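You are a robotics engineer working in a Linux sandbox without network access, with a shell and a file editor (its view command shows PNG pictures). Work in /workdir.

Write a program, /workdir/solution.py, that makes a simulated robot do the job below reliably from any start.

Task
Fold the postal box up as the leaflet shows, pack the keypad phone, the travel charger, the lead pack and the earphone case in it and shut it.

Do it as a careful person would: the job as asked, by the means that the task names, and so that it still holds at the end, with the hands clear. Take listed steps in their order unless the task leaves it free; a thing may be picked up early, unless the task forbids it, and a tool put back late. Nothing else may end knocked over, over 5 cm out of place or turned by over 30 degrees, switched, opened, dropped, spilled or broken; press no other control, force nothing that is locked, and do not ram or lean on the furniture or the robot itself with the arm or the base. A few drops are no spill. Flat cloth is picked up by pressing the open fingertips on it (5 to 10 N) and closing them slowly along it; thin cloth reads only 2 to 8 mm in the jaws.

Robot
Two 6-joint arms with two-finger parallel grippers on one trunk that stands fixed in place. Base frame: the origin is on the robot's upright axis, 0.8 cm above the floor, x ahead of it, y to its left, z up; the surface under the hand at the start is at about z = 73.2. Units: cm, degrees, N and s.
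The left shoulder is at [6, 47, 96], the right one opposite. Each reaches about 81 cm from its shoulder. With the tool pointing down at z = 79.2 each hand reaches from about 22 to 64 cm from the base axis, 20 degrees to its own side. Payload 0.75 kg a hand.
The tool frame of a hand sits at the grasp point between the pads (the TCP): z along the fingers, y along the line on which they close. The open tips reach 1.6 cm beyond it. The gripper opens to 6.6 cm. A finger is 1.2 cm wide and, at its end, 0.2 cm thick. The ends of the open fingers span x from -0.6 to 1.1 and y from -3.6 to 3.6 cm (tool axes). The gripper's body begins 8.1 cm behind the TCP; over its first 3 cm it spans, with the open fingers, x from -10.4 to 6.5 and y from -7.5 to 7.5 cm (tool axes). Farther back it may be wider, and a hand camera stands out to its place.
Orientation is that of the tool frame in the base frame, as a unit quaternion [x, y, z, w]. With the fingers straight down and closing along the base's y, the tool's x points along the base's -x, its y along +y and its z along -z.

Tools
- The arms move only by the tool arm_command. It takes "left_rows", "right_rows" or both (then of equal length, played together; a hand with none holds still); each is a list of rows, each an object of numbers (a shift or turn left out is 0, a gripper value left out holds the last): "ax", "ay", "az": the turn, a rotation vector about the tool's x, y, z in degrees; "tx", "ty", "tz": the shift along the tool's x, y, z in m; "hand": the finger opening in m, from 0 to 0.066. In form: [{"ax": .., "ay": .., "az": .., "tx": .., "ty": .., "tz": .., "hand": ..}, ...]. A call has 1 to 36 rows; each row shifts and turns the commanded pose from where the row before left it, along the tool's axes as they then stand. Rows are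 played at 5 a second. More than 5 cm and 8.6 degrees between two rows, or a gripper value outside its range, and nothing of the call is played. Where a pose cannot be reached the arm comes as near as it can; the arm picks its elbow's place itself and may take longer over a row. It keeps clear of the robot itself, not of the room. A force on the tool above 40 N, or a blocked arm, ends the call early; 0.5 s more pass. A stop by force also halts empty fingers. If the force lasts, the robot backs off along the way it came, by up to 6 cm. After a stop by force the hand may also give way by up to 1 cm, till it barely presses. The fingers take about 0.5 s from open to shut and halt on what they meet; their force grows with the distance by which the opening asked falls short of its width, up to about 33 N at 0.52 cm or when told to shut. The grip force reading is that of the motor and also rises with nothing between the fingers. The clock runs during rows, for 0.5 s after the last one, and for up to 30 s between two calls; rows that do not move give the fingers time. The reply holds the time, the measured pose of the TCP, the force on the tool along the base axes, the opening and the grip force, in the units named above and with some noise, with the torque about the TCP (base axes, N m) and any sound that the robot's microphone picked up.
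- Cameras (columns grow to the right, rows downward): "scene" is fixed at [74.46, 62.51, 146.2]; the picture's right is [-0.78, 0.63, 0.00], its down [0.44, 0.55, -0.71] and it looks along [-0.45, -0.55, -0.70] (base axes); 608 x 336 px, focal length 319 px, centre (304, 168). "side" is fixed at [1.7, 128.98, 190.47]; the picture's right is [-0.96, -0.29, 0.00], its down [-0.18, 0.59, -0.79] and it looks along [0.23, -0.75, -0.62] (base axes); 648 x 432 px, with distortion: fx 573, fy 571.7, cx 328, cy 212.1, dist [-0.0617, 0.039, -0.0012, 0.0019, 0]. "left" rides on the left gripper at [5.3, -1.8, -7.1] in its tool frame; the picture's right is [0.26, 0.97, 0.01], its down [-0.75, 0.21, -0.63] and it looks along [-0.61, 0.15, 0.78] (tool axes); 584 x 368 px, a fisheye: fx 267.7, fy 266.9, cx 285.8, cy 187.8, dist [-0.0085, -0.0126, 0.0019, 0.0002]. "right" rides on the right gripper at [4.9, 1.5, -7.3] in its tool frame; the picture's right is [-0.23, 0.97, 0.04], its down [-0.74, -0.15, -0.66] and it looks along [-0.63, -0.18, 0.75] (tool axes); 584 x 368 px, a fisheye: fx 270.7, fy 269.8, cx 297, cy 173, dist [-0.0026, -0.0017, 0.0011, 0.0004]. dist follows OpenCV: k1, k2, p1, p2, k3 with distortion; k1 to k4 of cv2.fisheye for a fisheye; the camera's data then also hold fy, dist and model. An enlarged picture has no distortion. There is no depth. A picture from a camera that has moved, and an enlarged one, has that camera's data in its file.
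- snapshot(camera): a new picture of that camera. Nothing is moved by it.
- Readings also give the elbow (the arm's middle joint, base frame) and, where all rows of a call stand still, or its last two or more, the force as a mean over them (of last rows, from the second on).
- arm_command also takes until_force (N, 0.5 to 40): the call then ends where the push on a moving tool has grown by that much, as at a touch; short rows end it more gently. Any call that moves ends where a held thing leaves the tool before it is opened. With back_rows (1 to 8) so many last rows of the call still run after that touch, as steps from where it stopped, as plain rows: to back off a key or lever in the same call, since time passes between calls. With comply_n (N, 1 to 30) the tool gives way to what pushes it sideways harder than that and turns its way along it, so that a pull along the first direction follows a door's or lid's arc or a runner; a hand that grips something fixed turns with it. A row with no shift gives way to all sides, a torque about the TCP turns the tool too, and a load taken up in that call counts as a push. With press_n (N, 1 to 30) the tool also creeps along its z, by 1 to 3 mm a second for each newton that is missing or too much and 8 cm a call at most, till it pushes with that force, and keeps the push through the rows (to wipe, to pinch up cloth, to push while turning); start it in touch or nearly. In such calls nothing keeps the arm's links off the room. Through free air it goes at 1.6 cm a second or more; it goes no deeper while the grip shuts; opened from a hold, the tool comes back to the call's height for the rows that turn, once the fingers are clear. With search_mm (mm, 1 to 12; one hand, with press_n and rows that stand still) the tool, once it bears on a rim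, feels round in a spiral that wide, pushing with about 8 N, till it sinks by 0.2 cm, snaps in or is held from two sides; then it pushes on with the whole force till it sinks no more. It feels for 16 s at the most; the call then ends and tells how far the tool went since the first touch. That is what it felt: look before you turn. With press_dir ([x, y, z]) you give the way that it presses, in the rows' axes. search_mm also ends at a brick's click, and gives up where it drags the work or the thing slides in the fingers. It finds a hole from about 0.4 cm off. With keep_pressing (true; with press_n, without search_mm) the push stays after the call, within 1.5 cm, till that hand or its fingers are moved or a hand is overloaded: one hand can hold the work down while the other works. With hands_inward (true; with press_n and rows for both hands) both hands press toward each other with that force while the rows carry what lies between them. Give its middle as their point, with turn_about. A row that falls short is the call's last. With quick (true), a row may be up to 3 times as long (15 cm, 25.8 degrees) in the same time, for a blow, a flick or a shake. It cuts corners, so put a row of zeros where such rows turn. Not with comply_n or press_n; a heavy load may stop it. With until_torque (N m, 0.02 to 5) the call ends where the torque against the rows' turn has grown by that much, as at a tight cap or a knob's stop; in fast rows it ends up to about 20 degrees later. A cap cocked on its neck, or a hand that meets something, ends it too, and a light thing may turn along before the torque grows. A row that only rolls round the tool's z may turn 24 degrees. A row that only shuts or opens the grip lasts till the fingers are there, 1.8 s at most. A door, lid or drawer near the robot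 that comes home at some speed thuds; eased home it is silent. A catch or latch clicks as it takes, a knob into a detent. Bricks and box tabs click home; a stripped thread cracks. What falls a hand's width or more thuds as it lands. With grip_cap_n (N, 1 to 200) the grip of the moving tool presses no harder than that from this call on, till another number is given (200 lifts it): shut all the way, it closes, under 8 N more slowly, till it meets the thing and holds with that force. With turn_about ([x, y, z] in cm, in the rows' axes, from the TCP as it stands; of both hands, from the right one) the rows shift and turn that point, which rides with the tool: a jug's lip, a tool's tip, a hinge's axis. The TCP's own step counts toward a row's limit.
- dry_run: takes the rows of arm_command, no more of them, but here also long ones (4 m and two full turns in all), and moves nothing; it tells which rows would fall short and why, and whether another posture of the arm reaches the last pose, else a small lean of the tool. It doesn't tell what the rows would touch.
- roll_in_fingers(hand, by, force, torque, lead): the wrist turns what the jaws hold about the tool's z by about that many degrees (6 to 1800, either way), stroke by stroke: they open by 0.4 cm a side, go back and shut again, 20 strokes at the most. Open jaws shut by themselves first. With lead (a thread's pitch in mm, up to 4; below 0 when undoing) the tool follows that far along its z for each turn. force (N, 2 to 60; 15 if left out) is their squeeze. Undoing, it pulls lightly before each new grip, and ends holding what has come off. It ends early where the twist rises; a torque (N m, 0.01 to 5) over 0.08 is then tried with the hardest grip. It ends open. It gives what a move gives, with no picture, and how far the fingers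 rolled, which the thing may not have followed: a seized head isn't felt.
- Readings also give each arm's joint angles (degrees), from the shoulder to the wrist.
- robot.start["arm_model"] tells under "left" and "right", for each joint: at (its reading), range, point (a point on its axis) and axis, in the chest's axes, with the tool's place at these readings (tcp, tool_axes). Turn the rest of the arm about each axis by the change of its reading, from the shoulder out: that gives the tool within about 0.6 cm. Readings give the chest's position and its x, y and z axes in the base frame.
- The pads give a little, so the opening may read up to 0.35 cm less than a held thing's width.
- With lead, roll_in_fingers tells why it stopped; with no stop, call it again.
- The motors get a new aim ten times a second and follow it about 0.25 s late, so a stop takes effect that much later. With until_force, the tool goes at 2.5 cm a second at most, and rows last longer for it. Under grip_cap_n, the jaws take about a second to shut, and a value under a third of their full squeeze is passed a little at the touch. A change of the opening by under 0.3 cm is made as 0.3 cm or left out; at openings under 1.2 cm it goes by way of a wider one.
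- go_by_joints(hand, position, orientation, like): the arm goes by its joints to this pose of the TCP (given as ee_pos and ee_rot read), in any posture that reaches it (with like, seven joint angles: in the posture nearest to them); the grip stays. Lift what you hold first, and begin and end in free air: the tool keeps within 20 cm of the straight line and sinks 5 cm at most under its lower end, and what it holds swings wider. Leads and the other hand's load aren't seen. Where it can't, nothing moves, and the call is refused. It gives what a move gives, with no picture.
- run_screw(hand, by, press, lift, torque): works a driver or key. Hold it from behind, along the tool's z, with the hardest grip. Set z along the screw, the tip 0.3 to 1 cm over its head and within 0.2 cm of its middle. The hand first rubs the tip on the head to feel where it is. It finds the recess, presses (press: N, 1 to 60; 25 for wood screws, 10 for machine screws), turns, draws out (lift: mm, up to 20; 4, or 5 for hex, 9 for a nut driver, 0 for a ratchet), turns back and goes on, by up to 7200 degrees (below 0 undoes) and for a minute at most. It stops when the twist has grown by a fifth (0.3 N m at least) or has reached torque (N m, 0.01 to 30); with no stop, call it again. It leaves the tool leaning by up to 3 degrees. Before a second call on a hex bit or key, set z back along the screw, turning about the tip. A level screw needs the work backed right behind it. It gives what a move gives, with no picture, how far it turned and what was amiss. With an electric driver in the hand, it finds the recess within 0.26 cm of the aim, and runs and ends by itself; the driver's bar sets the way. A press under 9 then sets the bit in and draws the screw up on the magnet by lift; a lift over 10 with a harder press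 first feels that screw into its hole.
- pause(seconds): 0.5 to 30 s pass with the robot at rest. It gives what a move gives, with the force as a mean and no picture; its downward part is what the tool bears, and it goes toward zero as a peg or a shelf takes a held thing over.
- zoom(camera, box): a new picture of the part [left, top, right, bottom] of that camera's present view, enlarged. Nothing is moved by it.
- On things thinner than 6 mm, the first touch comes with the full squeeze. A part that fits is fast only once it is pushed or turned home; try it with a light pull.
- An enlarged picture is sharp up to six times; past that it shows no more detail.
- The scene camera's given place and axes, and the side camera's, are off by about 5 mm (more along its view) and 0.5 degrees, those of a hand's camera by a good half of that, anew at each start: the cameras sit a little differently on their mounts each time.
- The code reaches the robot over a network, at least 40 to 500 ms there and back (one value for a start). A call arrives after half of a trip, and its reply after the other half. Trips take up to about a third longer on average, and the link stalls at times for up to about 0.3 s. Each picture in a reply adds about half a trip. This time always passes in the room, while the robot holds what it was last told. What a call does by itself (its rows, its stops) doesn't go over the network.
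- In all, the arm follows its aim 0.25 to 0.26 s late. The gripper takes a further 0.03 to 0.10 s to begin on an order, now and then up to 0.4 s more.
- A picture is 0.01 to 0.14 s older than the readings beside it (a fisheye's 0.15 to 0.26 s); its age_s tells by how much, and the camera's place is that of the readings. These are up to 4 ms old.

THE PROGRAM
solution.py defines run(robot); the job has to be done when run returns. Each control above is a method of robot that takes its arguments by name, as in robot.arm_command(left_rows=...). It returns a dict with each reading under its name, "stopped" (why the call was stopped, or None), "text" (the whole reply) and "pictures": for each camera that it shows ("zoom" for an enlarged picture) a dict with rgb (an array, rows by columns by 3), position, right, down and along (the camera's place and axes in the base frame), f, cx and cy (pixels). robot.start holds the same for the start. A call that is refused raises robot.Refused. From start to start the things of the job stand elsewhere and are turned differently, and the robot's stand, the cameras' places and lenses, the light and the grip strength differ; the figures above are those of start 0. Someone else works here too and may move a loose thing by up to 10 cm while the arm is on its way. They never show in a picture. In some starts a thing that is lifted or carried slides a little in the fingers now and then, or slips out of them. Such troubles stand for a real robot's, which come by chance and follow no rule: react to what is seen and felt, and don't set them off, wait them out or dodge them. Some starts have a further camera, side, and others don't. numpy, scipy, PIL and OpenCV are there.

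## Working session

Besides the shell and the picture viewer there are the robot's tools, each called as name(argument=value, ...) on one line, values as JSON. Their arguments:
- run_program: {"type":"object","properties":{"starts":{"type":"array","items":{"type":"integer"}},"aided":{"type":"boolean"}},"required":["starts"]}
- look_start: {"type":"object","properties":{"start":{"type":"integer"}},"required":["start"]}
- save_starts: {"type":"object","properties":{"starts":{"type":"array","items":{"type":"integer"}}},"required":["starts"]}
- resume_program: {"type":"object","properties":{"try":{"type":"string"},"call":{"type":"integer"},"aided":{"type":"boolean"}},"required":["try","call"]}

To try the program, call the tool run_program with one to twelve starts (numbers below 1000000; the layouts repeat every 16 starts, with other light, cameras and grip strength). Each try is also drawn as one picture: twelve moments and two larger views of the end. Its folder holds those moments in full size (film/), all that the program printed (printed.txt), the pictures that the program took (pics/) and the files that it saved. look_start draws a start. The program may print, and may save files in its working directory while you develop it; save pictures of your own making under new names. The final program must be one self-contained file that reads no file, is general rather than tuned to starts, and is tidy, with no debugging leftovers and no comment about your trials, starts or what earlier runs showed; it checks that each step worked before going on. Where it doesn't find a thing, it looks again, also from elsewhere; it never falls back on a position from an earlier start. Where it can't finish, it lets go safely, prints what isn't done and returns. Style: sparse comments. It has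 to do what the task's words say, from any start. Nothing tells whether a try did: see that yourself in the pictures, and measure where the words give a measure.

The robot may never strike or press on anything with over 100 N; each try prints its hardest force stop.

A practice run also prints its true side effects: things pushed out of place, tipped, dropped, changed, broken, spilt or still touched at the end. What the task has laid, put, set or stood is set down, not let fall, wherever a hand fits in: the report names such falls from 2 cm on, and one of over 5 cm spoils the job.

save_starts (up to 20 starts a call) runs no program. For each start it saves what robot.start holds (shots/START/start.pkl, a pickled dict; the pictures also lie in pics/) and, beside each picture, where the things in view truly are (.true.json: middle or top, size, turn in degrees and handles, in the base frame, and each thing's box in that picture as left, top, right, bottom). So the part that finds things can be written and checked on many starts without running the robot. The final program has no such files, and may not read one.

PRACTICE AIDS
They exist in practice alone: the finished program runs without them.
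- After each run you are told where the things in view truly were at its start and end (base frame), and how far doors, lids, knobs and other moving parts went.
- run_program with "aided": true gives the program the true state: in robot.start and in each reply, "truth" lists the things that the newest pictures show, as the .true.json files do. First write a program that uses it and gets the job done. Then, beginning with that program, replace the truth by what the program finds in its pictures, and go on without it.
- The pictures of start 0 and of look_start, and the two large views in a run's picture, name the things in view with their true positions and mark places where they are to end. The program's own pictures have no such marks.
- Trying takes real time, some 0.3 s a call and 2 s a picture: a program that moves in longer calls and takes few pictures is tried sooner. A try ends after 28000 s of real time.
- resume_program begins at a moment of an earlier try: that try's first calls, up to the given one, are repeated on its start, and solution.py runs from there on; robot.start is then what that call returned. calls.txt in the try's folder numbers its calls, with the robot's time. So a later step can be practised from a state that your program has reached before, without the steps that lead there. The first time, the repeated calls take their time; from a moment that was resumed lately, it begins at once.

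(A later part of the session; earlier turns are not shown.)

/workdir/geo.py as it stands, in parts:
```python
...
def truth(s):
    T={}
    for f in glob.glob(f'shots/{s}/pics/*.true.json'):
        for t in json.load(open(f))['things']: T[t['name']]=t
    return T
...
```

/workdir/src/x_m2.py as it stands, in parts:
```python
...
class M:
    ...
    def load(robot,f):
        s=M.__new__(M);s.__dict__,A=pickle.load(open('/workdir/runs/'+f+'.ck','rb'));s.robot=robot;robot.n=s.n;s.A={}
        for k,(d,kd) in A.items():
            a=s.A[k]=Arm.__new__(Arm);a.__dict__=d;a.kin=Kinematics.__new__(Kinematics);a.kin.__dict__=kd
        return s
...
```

```bash
cd /workdir; cat src/x_m2.py; cat old/lib1.py; cat old/calv.py; ls runs; cat old/e13.py
```

```text
import copy
DOWN=np.diag([-1.,1,-1])
TIP=np.array([0.28,0,1.65])
def aim(head,tilt,roll=0):
    return rot(Z,head)@rot(Y,-tilt)@DOWN@rot(Z,roll)
def at(R,p,pt=TIP): return pose(R,np.asarray(p)-R@pt)
def wr(F,r=(0,0,0)): return np.r_[F,np.cross(r,F)].astype(float)
class M:
    def __init__(s,robot):
        s.robot=robot; s.A={k:Arm(robot.start,k) for k in SIDES}; s.r=robot.start; s.T={}; s.pics=robot.start['pictures'];s.angles={}
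        for a in s.A.values(): a.hand=6.6
        s.tr(s.r)
    def ck(s,name):
        r=s.robot;s.n=r.n;s.robot=None;pickle.dump(({k:v for k,v in s.__dict__.items() if k!='A'},{k:({kk:vv for kk,vv in a.__dict__.items() if kk!='kin'},a.kin.__dict__) for k,a in s.A.items()}),open(name+'.ck','wb'));s.robot=r;print('CK',name,r.n)
    @staticmethod
    def load(robot,f):
        s=M.__new__(M);s.__dict__,A=pickle.load(open('/workdir/runs/'+f+'.ck','rb'));s.robot=robot;robot.n=s.n;s.A={}
        for k,(d,kd) in A.items():
            a=s.A[k]=Arm.__new__(Arm);a.__dict__=d;a.kin=Kinematics.__new__(Kinematics);a.kin.__dict__=kd
        return s
    def tr(s,r):
        s.T={t['name'].replace('postal box ',''):t for t in r.get('truth',[])}
        for k,t in s.T.items():
            if 'now' in t:
                n=k.replace('lid ','').replace('wall top','rim').replace(' wall','')
                if n.startswith('left '): n=n[5:]+'-'
                if n.startswith('right '): n=n[6:]+'+'
                s.angles[n]=t['now'];t['n']=n
    def ang(s):
        b=s.T.get('postal box',{})
        return ' '.join('%s=%.0f'%(t['n'],t['now']) for k,t in s.T.items() if abs(t.get('now',0))>0.5)+' |%s %s %s'%(b.get('centre'),b.get('yaw'),b.get('tilt'))
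    def tb(s):
        P=[];Q=[];PP=panel_poses(s.angles)
        ref={'side+':(11.14,0,0),'side-':(-11.14,0,0),'front':(0,-8.67,0),'back':(0,8.67,0)}
        if abs(s.angles.get('back',0))<3: ref['lid']=(0,13.55,0)
        if abs(s.angles.get('back',0))+abs(s.angles.get('lid',0))<3: ref['flap']=(0,29.86,0)
        for k,t in s.T.items():
            if t.get('n') in ref: P.append(ref[t['n']]);Q.append(t['pivot'])
            if k=='postal box': P.append((0,0,0));Q.append(t['centre'])
        yaw=s.T['postal box']['yaw']
        r=least_squares(lambda x:np.r_[(apply(pose(rot(Z,x[2]),(x[0],x[1],0)),P)-Q)[:,:2].ravel(),(x[2]-yaw)*.1],[*Q[0][:2],yaw]).x
        s.B=pose(rot(Z,r[2]),(r[0],r[1],s.B[2,3]))
    def P(s,*p): return apply(s.B,p)
    def D(s,*p): return s.B[:3,:3]@np.array(p,float)
    def play(s,a,qs,hand=None,hold=0,push=None,ramp=False,**kw):
        p0=a.push;p1=p0 if push is None else np.r_[push,0,0,0][:6].astype(float)
        n=int(np.abs(np.degrees(a.kin.jacobian(qs[-1]).T@(p1-p0)/100/a.STIFFNESS)).max()/1.5)+1
        qs=list(qs)+[qs[-1]]*max(0,n-len(qs));h0=a.hand
        rows=[a.row(q,p0+(p1-p0)*(i+1)/len(qs),h0+(hand-h0)*(i+1)/len(qs) if ramp else hand) for i,q in enumerate(qs)]+[{'tx':0}]*hold
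        if hand is not None: a.hand=hand
        for i in range(0,len(rows),36):
            s.r=s.robot.arm_command(**{a.side+'_rows':rows[i:i+36]},**kw)
            if s.r['stopped'] or 'short' in s.r['text']: print('!!',s.r['stopped'],[l for l in s.r['text'].split('\n') if 'short' in l])
            if 'sound' in s.r['text'] or 'click' in s.r['text']: print([l for l in s.r['text'].split('\n') if 'sound' in l or 'click' in l])
        for b in s.A.values(): b.read(s.r)
        s.tr(s.r)
    def joint(s,a,T,**kw):
        p=a.aim;b=a.joints(T)
        n=int(max(np.abs(b-p)[:3].sum()/3,np.abs(b-p).sum()/6))+1
        s.play(a,[p+(b-p)*(i+1)/n for i in range(n)],**kw)
    def go(s,a,*Ts,step=2,astep=5,**kw):
        A=a.goal;qs=[a.aim]
        for T in Ts:
            n=int(max(np.linalg.norm(T[:3,3]-A[:3,3])/step,np.degrees(np.linalg.norm(rotvec(A[:3,:3].T@T[:3,:3])))/astep))+1
            for i in range(n): qs.append(a.joints(blend(A,T,(i+1)/n),qs[-1]))
            A=T
        s.play(a,qs[1:],**kw)
    def up(s,a,h=8,**kw): s.go(a,pose(p=(0,0,h))@a.goal,**kw)
    def trim(s,a,n=2):
        for i in range(n):
            a.bias=a.bias+0.8*(a.aim-a.q); s.play(a,[a.aim])
    def zoom(s,cam,p,r=20):
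        V=View(s.pics[cam]);u=V.pixels(p);w=r*V.f[0]/np.linalg.norm(p-V.T[:3,3])
        r=s.robot.zoom(camera=cam,box=[int(max(u[0]-w,0)),int(max(u[1]-w*.6,0)),int(min(u[0]+w,V.w)),int(min(u[1]+w*.6,V.h))]);s.tr(r)
    def crease(s,name,along=0):
        par,c,way,_=PANELS[name]
        return s.B@panel_poses(s.angles)[par]@pose(np.array([np.cross(way,Z),way,Z]).T,c)@pose(p=(along,0,0))
class Fold:
    def __init__(s,m,a,name,along,pitch,flip=1):
        s.m,s.a,s.name,s.along,s.pitch,s.f=m,a,name,along,pitch,flip;s.C=m.crease(name,along)
        s.x=.78 if pitch*flip>0 else -.22
    def upd(s): s.m.tb();s.C=s.m.crease(s.name,s.along)
    def tip(s,op,k=-1): return np.array([s.x,k*s.f*op/2,1.65])
    def H(s,phi,op,u,z=.14,k=-1):
        return s.C@at(rot(X,phi)@aim(0,s.pitch,90-90*s.f),(0,u,z),s.tip(op,k))
    def st(s,tag=''):
        a=s.a;s.m.tb();T=inv(s.m.crease(s.name,s.along))@a.pose
        print(tag,'piv',apply(T,s.tip(a.opening))[1:].round(2),'edge',apply(T,s.tip(a.opening,1))[1:].round(2),a.opening,a.grip,s.m.ang())
    def arc(s,th,Ln,phi=0,d=1.5,op=6.6):
        t=np.radians(th);e=np.array([np.cos(t),np.sin(t)]);n=np.array([e[1],-e[0]])
        if th<84+phi:
            a=np.radians(84+phi);c=Ln*e+.14*n;dd=min(d,(c[1]+.1)/np.sin(a));p=c-dd*np.array([np.cos(a),np.sin(a)])
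        else: p=(Ln-d)*e+.14*n
        return s.H(phi,op,p[0],p[1],1)
    def servo(s,T,n=3,lim=12):
        a=s.a;m=s.m
        for i in range(n):
            J=a.kin.jacobian(a.q);dq=np.radians(a.aim-a.q)
            r=T[:3,:3]@s.tip(a.opening,1);Jt=J[:3]+np.cross(J[3:].T,r).T
            Cm=Jt@np.diag(1/a.STIFFNESS/100)@Jt.T
            e=Jt@dq
            if np.linalg.norm(e)<.15: break
            Fo=a.push[:3]+np.linalg.solve(Cm,e);Fo*=min(1,lim/np.linalg.norm(Fo))
            m.play(a,[a.aim],push=wr(Fo,r))
        return (s.C[:3,:3].T@a.push[:3]).round(1)
def hold(m,a,Rr,x,y,f=15,op=6.6):
    m.joint(a,at(Rr,m.P(x,y,9)),hand=op);m.go(a,at(Rr,m.P(x,y,1.5)));m.trim(a,1)
    m.go(a,at(Rr,m.P(x,y,0.25)),step=.3);m.play(a,[a.aim],push=wr((0,0,-f),Rr@TIP))
def flip(m,a,name,along,pitch,fl,Ln,cap=8,P=14,phis=(2,8,14,20,26,32)):
    c=m.crease(name,along);m.zoom('scene',c[:3,3],13);m.tb()
    F=Fold(m,a,name,along,pitch,fl);H=F.H;u=Ln+.5-6.6
    m.joint(a,H(-3.2,6.6,u,8),hand=6.6);m.go(a,H(-3.2,6.6,u,1.0));m.trim(a,2)
    m.go(a,H(-3.2,6.6,u,0.1),step=.3)
    m.play(a,[a.aim],push=wr((0,0,-P),a.goal[:3,:3]@F.tip(6.6)));F.st(name)
    m.play(a,[a.aim],hand=0,grip_cap_n=cap,hold=3);F.st()
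    u=apply(inv(F.C)@a.pose,F.tip(a.opening))[1]
    for phi in phis:
        op=a.opening
        if op<3: break
        T=H(phi,op,u)
        m.go(a,T,astep=2,step=.3,push=wr((0,0,-P),T[:3,:3]@F.tip(op)));F.st(phi)
    m.play(a,[a.aim],push=(0,0,0));m.play(a,[a.aim],hand=6.6,grip_cap_n=200);m.up(a,9);F.st('free')
def about(C,deg,axis=X): return C@pose(rot(axis,deg))@inv(C)
def flat(a):
    dq=a.kin.inverse(a.command,a.q)-a.q;J=a.kin.jacobian(a.q)
    return 'Flat %.1f'%(np.radians(dq[0])*43/np.linalg.norm(J[:3,0])*100)+' tau '+str((np.radians(dq)*a.STIFFNESS).round(2))+' F'+str(a.force.round(1))
CAL={(12, 'left'): [0.12651, -0.26467, -0.00448, -0.0008, -0.00153, -0.00057, 0.13581, 0.24641, -0.16618, -0.49828, 0.54536, -0.68307, -0.16982, 0.21976, -0.01491, -0.00207, -0.00302, -0.00179], (12, 'right'): [0.53076, -0.1911, 0.05766, 0.00095, -0.00261, 0.00029, 0.06955, 0.1536, 0.14612, -0.1584, 1.26543, 0.00828, -0.27429, -0.09272, -0.52204, 0.00151, -0.00372, -0.00254], (6, 'left'): [0.46623, 0.02803, -0.18389, -0.00399, 0.01006, 0.00209, -0.51953, -0.37763, -0.35425, 2.2354, 1.60172, 1.57278, -0.02514, 0.26676, -0.63874, -0.00055, -0.00305, -0.00343], (6, 'right'): [0.14425, -0.31181, -0.11762, 0.00338, 0.00384, -0.00199, -0.49466, -0.10195, -0.37114, 1.93003, 0.96885, 0.37216, -0.14302, -0.17928, -0.20196, 0.00147, -0.00142, -0.00051]}
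BP={"0": [42.24342930893371, -13.599978409402022, 73.3026316477969, -0.056933630209528456], "1": [44.154311888022576, -1.0020343914353524, 75.09876437976212, -3.006502384702446], "2": [38.7022319818678, -1.3471153042719397, 73.99876082865251, 2.4423262069618303], "3": [38.63442210253319, 10.21774573708027, 75.09878273536515, -3.12990369921969], "4": [31.376313483929426, -5.265292229018171, 74.59880402917396, 2.706367838726521], "5": [49.45014769876234, -2.5424866902239343, 74.69868064001318, 3.133636183489012], "6": [42.55829197674073, 4.774613821153933, 74.99868064001318, -2.9718095221560072], "7": [40.78734444978107, -4.360707943108518, 74.79882238504204, 3.084194170171091], "8": [45.32413259376482, -1.312641870315468, 73.99878273536515, 2.949442507561266], "9": [32.43123799182115, 2.5423176192271515, 74.90254318080916, -2.860633216505571], "10": [41.2767256905909, 9.271045041585785, 73.79868064001317, -3.060174935189611], "11": [37.87360216309793, -7.591649751195791, 74.40240905567379, 2.7517338958206867], "12": [42.197937026461155, -2.061483737580797, 73.59878273536515, -3.0799986582648895], "13": [38.62747341544558, -0.5003923337867108, 73.70243840255203, 2.9732624323342036], "14": [47.62704602167238, 4.478148981108872, 73.49869349552475, 2.8752873136082258], "15": [41.7767130159723, 1.7390816239800226, 73.60235416393657, -3.0547235834467865], "16": [42.24802122530284, -13.604362769665494, 73.30249044852586, -0.05684853465598145], "17": [44.153612563030244, -1.0092612841182793, 75.09868064001317, -3.0072730779775196], "18": [38.699743982592565, -1.3448120931659902, 73.99876822246252, 2.442274374793166], "19": [38.63387556469086, 10.226511415521447, 75.09876437976212, -3.1297627809270616], "20": [31.376313483954586, -5.265292229010681, 74.59880402917396, 2.7063678387252854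], "21": [49.44660508913732, -2.5572243676094457, 74.69876437976212, 3.133421869528205], "22": [42.55559159157243, 4.773672387996188, 74.99876437976212, -2.972108455449414], "23": [40.79197409838682, -4.359854528153966, 74.7987608286525, 3.0838991001773275], "24": [45.32556279773837, -1.2987760212100496, 73.99869349552475, 2.950250644142979], "25": [32.433641074559766, 2.5433116627491588, 74.90246808346583, -2.860712347921361], "26": [41.27557092840214, 9.273674498503748, 73.79878325774129, -3.059815459318362], "27": [37.87603134577513, -7.59454666345583, 74.40249080414539, 2.751617648957075], "28": [42.19853067159728, -2.0574775439815896, 73.59868064001317, -3.0801055310345853], "29": [38.62855260988004, -0.49793469402604074, 73.70235416393658, 2.9733233024738044], "30": [47.62624081552959, 4.482493660648216, 73.49878273536515, 2.8752552312984374], "31": [41.77160473353748, 1.730993812603508, 73.60246808346582, -3.0549988781653634], "32": [42.24035697307608, -13.60984926510811, 73.30249597381496, -0.05708445453696435], "34": [38.70119704956062, -1.330616772365836, 73.99880402917397, 2.442571822664732], "36": [31.377275705206188, -5.261463485194044, 74.59892008894218, 2.7062281784227635], "48": [42.24232597171528, -13.603372416490455, 73.30264964123765, -0.057017962163626486]}
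002_start0
003_start6
005_start6
006_start12
006_start6
007_start12
008_start12
009_start12
010_start12
011_start12
012_start12
013_start12
014_start12
015_start12
016_start12
017_start12
018_start12
019_start12
020_start12
021_start12
022_start12
023_start12
024_start12
025_start12
def flip2(m,a,name,along,pitch,fl,Ln,cap=8,P=14,bias=0,fr=1,pos=0,astep=2,gap=.5,op0=6.6,end=26):
    c=m.crease(name,along);m.tb()
    F=Fold(m,a,name,along,pitch,fl);H=F.H;u=Ln+gap-op0;p0=-3.2*6.6/op0
    m.joint(a,H(p0,op0,u,5),hand=op0);m.go(a,H(p0,op0,u,.8));m.trim(a,1)
    m.go(a,H(p0,op0,u,0.1),step=.3)
    m.play(a,[a.aim],push=wr((0,0,-P),a.goal[:3,:3]@F.tip(op0)))
    m.play(a,[a.aim],hand=0,grip_cap_n=cap,hold=4);F.st((name,cap,P,bias,fr,pos,astep,op0))
    op=a.opening;u=apply(inv(F.C)@a.pose,F.tip(op))[1]
    Fo=F.C[:3,:3]@[0,-bias,-P]
    m.go(a,H(p0+1,op,u),push=wr(Fo,a.goal[:3,:3]@F.tip(op)));F.st()
    if not fr: a.bias=a.bias+a.way*a.FRICTION;w=a.way*a.FRICTION;a.FRICTION=a.FRICTION*0
    T=H(end,op,u)
    m.go(a,*[H(p,op,u) for p in np.arange(p0+1+astep,end,astep)],astep=9,push=wr(Fo,T[:3,:3]@F.tip(op)),**(dict(hand=op-.35,grip_cap_n=200) if pos else {}));F.st()
    print([l for l in m.r['text'].split('\n') if not l.startswith(('left_','right_','chest','clock'))])
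    if not fr: a.bias=a.bias-w;a.FRICTION=Arm.FRICTION
    m.play(a,[a.aim],push=(0,0,0));m.up(a,1);m.play(a,[a.aim],hand=6.6,grip_cap_n=200);m.up(a,4);print('free',m.ang())
    return m.angles[name]>4
def run(robot):
    robot=Rec(robot); m=M(robot)
    L,R=m.A['left'],m.A['right']
    for a in (L,R): a.errors=np.array(CAL[12,a.side])
    b=BP['12'];m.B=pose(rot(Z,np.degrees(b[3])),b[:3])
    try:
        m.zoom('scene',m.P(0,20,0),18)
        m.joint(L,at(aim(-70,0,0),[28,20,92]),hand=6.6)
        S=[('flap',4,0,-1,4.2),('wing+',-23,0,1,4.13),('wing-',25,20,-1,4.13)]
        for v in (dict(),dict(cap=5),dict(fr=0),dict(bias=4),dict(op0=5.1),dict(pos=1),dict(astep=5),dict(cap=14,P=22,bias=4)):
            if flip2(m,R,*S[0],**v): S.pop(0)
            if not S: break
    finally:
        robot.save()
```

View /workdir/start0/pics/000_scene.png

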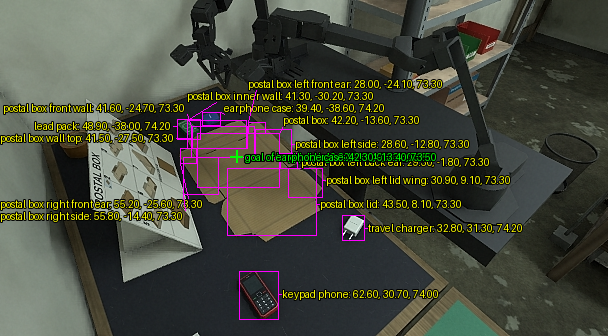

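```bash
cd /workdir; cat geo.py; python3 - <<'E'
import json,glob
for f in sorted(glob.glob('shots/12/**/*.true.json',recursive=True)):
    print(f)
    for t in json.load(open(f)) if isinstance(json.load(open(f)),list) else json.load(open(f)).get('things'):
        print('  ',str(t)[:330])
    break
E
ls shots/12 shots/12/pics; cat old/ortho.py
```

```text
import json,glob,numpy as np,os,pickle
from scipy.optimize import least_squares
def truth(s):
    T={}
    for f in glob.glob(f'shots/{s}/pics/*.true.json'):
        for t in json.load(open(f))['things']: T[t['name']]=t
    return T
if __name__=='__main__':
    S=sorted(int(x) for x in os.listdir('shots'))
    obs=[];keys={}
    for i,s in enumerate(S):
        T=truth(s)
        d=pickle.load(open(f'shots/{s}/start.pkl','rb'))
        if s>=16: print(s,s%16,T['postal box']['centre'],T['postal box']['yaw'],T['postal box']['size'],T.get('keypad phone',{}).get('centre'),T.get('keypad phone',{}).get('size'),list(d['pictures']),d['pictures']['scene']['position'])
        for n,t in T.items():
            if not n.startswith('postal'): continue
            for k in ('centre','pivot','handles','top'):
                if k in t:
                    p=np.array(t[k]).reshape(-1,3)[0]
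                    obs.append((i,keys.setdefault((n,k),len(keys)),p))
    x0=np.concatenate([np.r_[truth(s)['postal box']['centre'],np.radians(truth(s)['postal box']['yaw'])] for s in S]+[np.zeros(3*len(keys))])
    I=np.array([o[0] for o in obs]);K=np.array([o[1] for o in obs]);P=np.array([o[2] for o in obs])
    def f(x):
        B=x[:4*len(S)].reshape(-1,4);L=x[4*len(S):].reshape(-1,3)
        b=B[I];l=L[K];c,s=np.cos(b[:,3]),np.sin(b[:,3])
        q=b[:,:3]+np.c_[c*l[:,0]-s*l[:,1],s*l[:,0]+c*l[:,1],l[:,2]]
        return np.r_[(q-P).ravel(),100*L[keys['postal box','centre']],100*L[keys['postal box lid','centre']][0]]
    r=least_squares(f,x0)
    L=r.x[4*len(S):].reshape(-1,3)
    for k in sorted(keys): print(k,L[keys[k]].round(2),(K==keys[k]).sum())
    print(np.abs(r.fun).max())
    json.dump({s:list(r.x[4*i:4*i+4]) for i,s in enumerate(S)},open('boxposes.json','w'))
shots/12/pics/000_left.true.json
   {'name': 'postal box', 'centre': [42.2, -2.1, 73.6], 'size': [22.3, 17.3, 0.3], 'yaw': -176.0, 'tilt': 0, 'foot_top_z': [73.4, 73.7], 'box': [141, 21, 267, 169]}
   {'name': 'keypad phone', 'centre': [43.6, 25.2, 74.2], 'size': [5.2, 12.1, 1.6], 'yaw': 86.0, 'tilt': 0, 'foot_top_z': [73.4, 75.0], 'box': [337, 113, 391, 178]}
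   {'name': 'postal box inside', 'top': [42.2, -2.2, 73.7], 'size': [19.6, 13.6], 'yaw': -176.0}
   {'name': 'travel charger', 'centre': [47.7, -45.6, 74.5], 'size': [3.5, 6.6, 2.2], 'yaw': 55.0, 'tilt': 0, 'foot_top_z': [73.4, 75.6], 'box': [21, 92, 40, 121]}
   {'name': 'lead pack', 'centre': [63.3, 21.8, 74.5], 'size': [4.2, 8.9, 2.1], 'yaw': -115.0, 'tilt': 0, 'foot_top_z': [73.4, 75.5], 'box': [293, 203, 336, 240]}
   {'name': 'earphone case', 'centre': [59.1, -34.2, 74.4], 'size': [4.9, 5.5, 2.1], 'yaw': -70.0, 'tilt': 0, 'foot_top_z': [73.4, 75.5]}
   {'name': 'postal box lid', 'centre': [43.5, -23.7, 73.6], 'moves': 'turns', 'axis': [-1.0, -0.06, 0.0], 'pivot': [43.0, -15.6, 73.6], 'now': 0.0, 'shut_open': [90.0, 0.0], 'box': [46, 14, 148, 115]}
   {'name': 'postal box right lid wing', 'centre': [31.0, -24.8, 73.6], 'handles': [[29.7, -26.0, 73.6]], 'moves': 'turns', 'axis': [-0.06, 1.0, 0.0], 'pivot': [32.9, -24.4, 73.6], 'now': 0.0, 'shut_open': [90.0, 0.0], 'box': [56, -5, 138, 61]}
   {'name': 'postal box back wall', 'centre': [42.9, -13.2, 73.6], 'moves': 'turns', 'axis': [-1.0, -0.06, 0.0], 'pivot': [42.7, -10.7, 73.6], 'now': -0.0, 'shut_open': [90.0, 0.0], 'box': [117, 27, 167, 99]}
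   {'name': 'postal box lid flap', 'centre': [44.2, -33.9, 73.6], 'handles': [[44.2, -35.2, 73.6]], 'moves': 'turns', 'axis': [-1.0, -0.06, 0.0], 'pivot': [44.0, -31.9, 73.6], 'now': 0.0, 'shut_open': [90.0, 0.0], 'box': [36, 36, 86, 118]}
   {'name': 'postal box right back ear', 'centre': [29.3, -13.9, 73.6], 'handles': [[29.9, -16.0, 73.6]], 'moves': 'turns', 'axis': [-1.0, -0.06, 0.0], 'pivot': [29.1, -11.2, 73.6], 'now': 0.0, 'shut_open': [90.0, 0.0], 'box': [119, -1, 165, 43]}
   {'name': 'postal box left lid wing', 'centre': [56.1, -23.3, 73.6], 'handles': [[57.6, -24.3, 73.6]], 'moves': 'turns', 'axis': [0.06, -1.0, 0.0], 'pivot': [54.2, -23.1, 73.6], 'now': 0.0, 'shut_open': [90.0, 0.0]}
   {'name': 'postal box left back ear', 'centre': [56.5, -12.3, 73.6], 'handles': [[55.6, -14.4, 73.6]], 'moves': 'turns', 'axis': [-1.0, -0.06, 0.0], 'pivot': [56.4, -9.5, 73.6], 'now': 0.0, 'shut_open': [90.0, 0.0]}
   {'name': 'postal box right side', 'centre': [28.6, -2.9, 73.6], 'moves': 'turns', 'axis': [-0.06, 1.0, 0.0], 'pivot': [31.1, -2.7, 73.6], 'now': 0.0, 'shut_open': [90.0, 0.0], 'box': [146, -12, 271, 57]}
   {'name': 'postal box right front ear', 'centre': [27.9, 8.3, 73.6], 'handles': [[28.2, 10.6, 73.6]], 'moves': 'turns', 'axis': [1.0, 0.06, 0.0], 'pivot': [28.0, 5.4, 73.6], 'now': -0.0, 'shut_open': [90.0, 0.0], 'box': [263, 10, 309, 48]}
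   {'name': 'postal box wall top', 'centre': [41.3, 11.8, 73.6], 'moves': 'turns', 'axis': [1.0, 0.06, 0.0], 'pivot': [41.4, 11.5, 73.6], 'now': -0.0, 'shut_open': [90.0, 0.0], 'box': [279, 50, 303, 171]}
shots/12:
pics
start.pkl

shots/12/pics:
000_left.json
000_left.png
000_left.true.json
000_right.json
000_right.png
000_right.true.json
000_scene.json
000_scene.png
000_scene.true.json
000_side.json
000_side.png
000_side.true.json
for f in ('a_base','b_kin','c_box','x_dev'): exec(open(f'src/{f}.py').read())
import json
from geo import truth
BP=json.load(open('boxposes.json'))
ims=[]
k=3.4
xs=np.arange(90,5,-1/k);ys=np.arange(65,-65,-1/k)
G=np.stack(np.meshgrid(xs,ys,indexing='ij'),-1)
px=lambda p:(int((65-p[1])*k),int((90-p[0])*k))
names=set()
for s in range(16):
    d=pickle.load(open(f'shots/{s}/start.pkl','rb'));b=BP[str(s)]
    V=View(d['pictures']['scene'])
    im=V.sample(np.concatenate([G,np.full(G.shape[:2]+(1,),b[2])],-1))
    im=np.clip(im*1.6,0,255).astype(np.uint8)
    cv2.line(im,px((17,65)),px((17,-65)),(255,0,0),1)
    for y in (47,-47): cv2.circle(im,px((6,y)),int(60*k),(0,255,255),1)
    for n,t in truth(s).items():
        if not n.startswith('postal'):
            names.add(n)
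            c=apply(pose(rot(Z,t['yaw']),t['centre']),np.array([(1,1,0),(1,-1,0),(-1,-1,0),(-1,1,0)])*t['size']/2)
            cv2.polylines(im,[np.array([px(p) for p in c])],True,(255,0,255),1)
    cv2.putText(im,str(s),(5,20),0,.7,(255,255,0),2)
    ims.append(im)
print(names)
cv2.imwrite('/tmp/a.png',np.vstack([np.hstack(ims[i*4:i*4+4]) for i in range(4)])[...,::-1])
```

```bash
cd /workdir; PYTHONPATH=. python3 old/ortho.py; python3 - <<'E'
from geo import truth
for s in range(16):
    T=truth(s)
    print(s,[(n,t['centre'],t['size'],t['yaw']) for n,t in T.items() if 'leaf' in n or 'tape' in n])
E
```

```text
0 []
1 []
2 []
3 []
4 []
5 []
6 []
7 []
8 []
9 []
10 []
11 []
12 []
13 []
14 []
15 []Traceback (most recent call last):
  File "/workdir/old/ortho.py", line 1, in <module>
    for f in ('a_base','b_kin','c_box','x_dev'): exec(open(f'src/{f}.py').read())
                                                 ~~~~^^^^^^^^^^^^^^^^^^^^^^^^^^^^
  File "<string>", line 4, in <module>
ModuleNotFoundError: No module named 'cv2'
```

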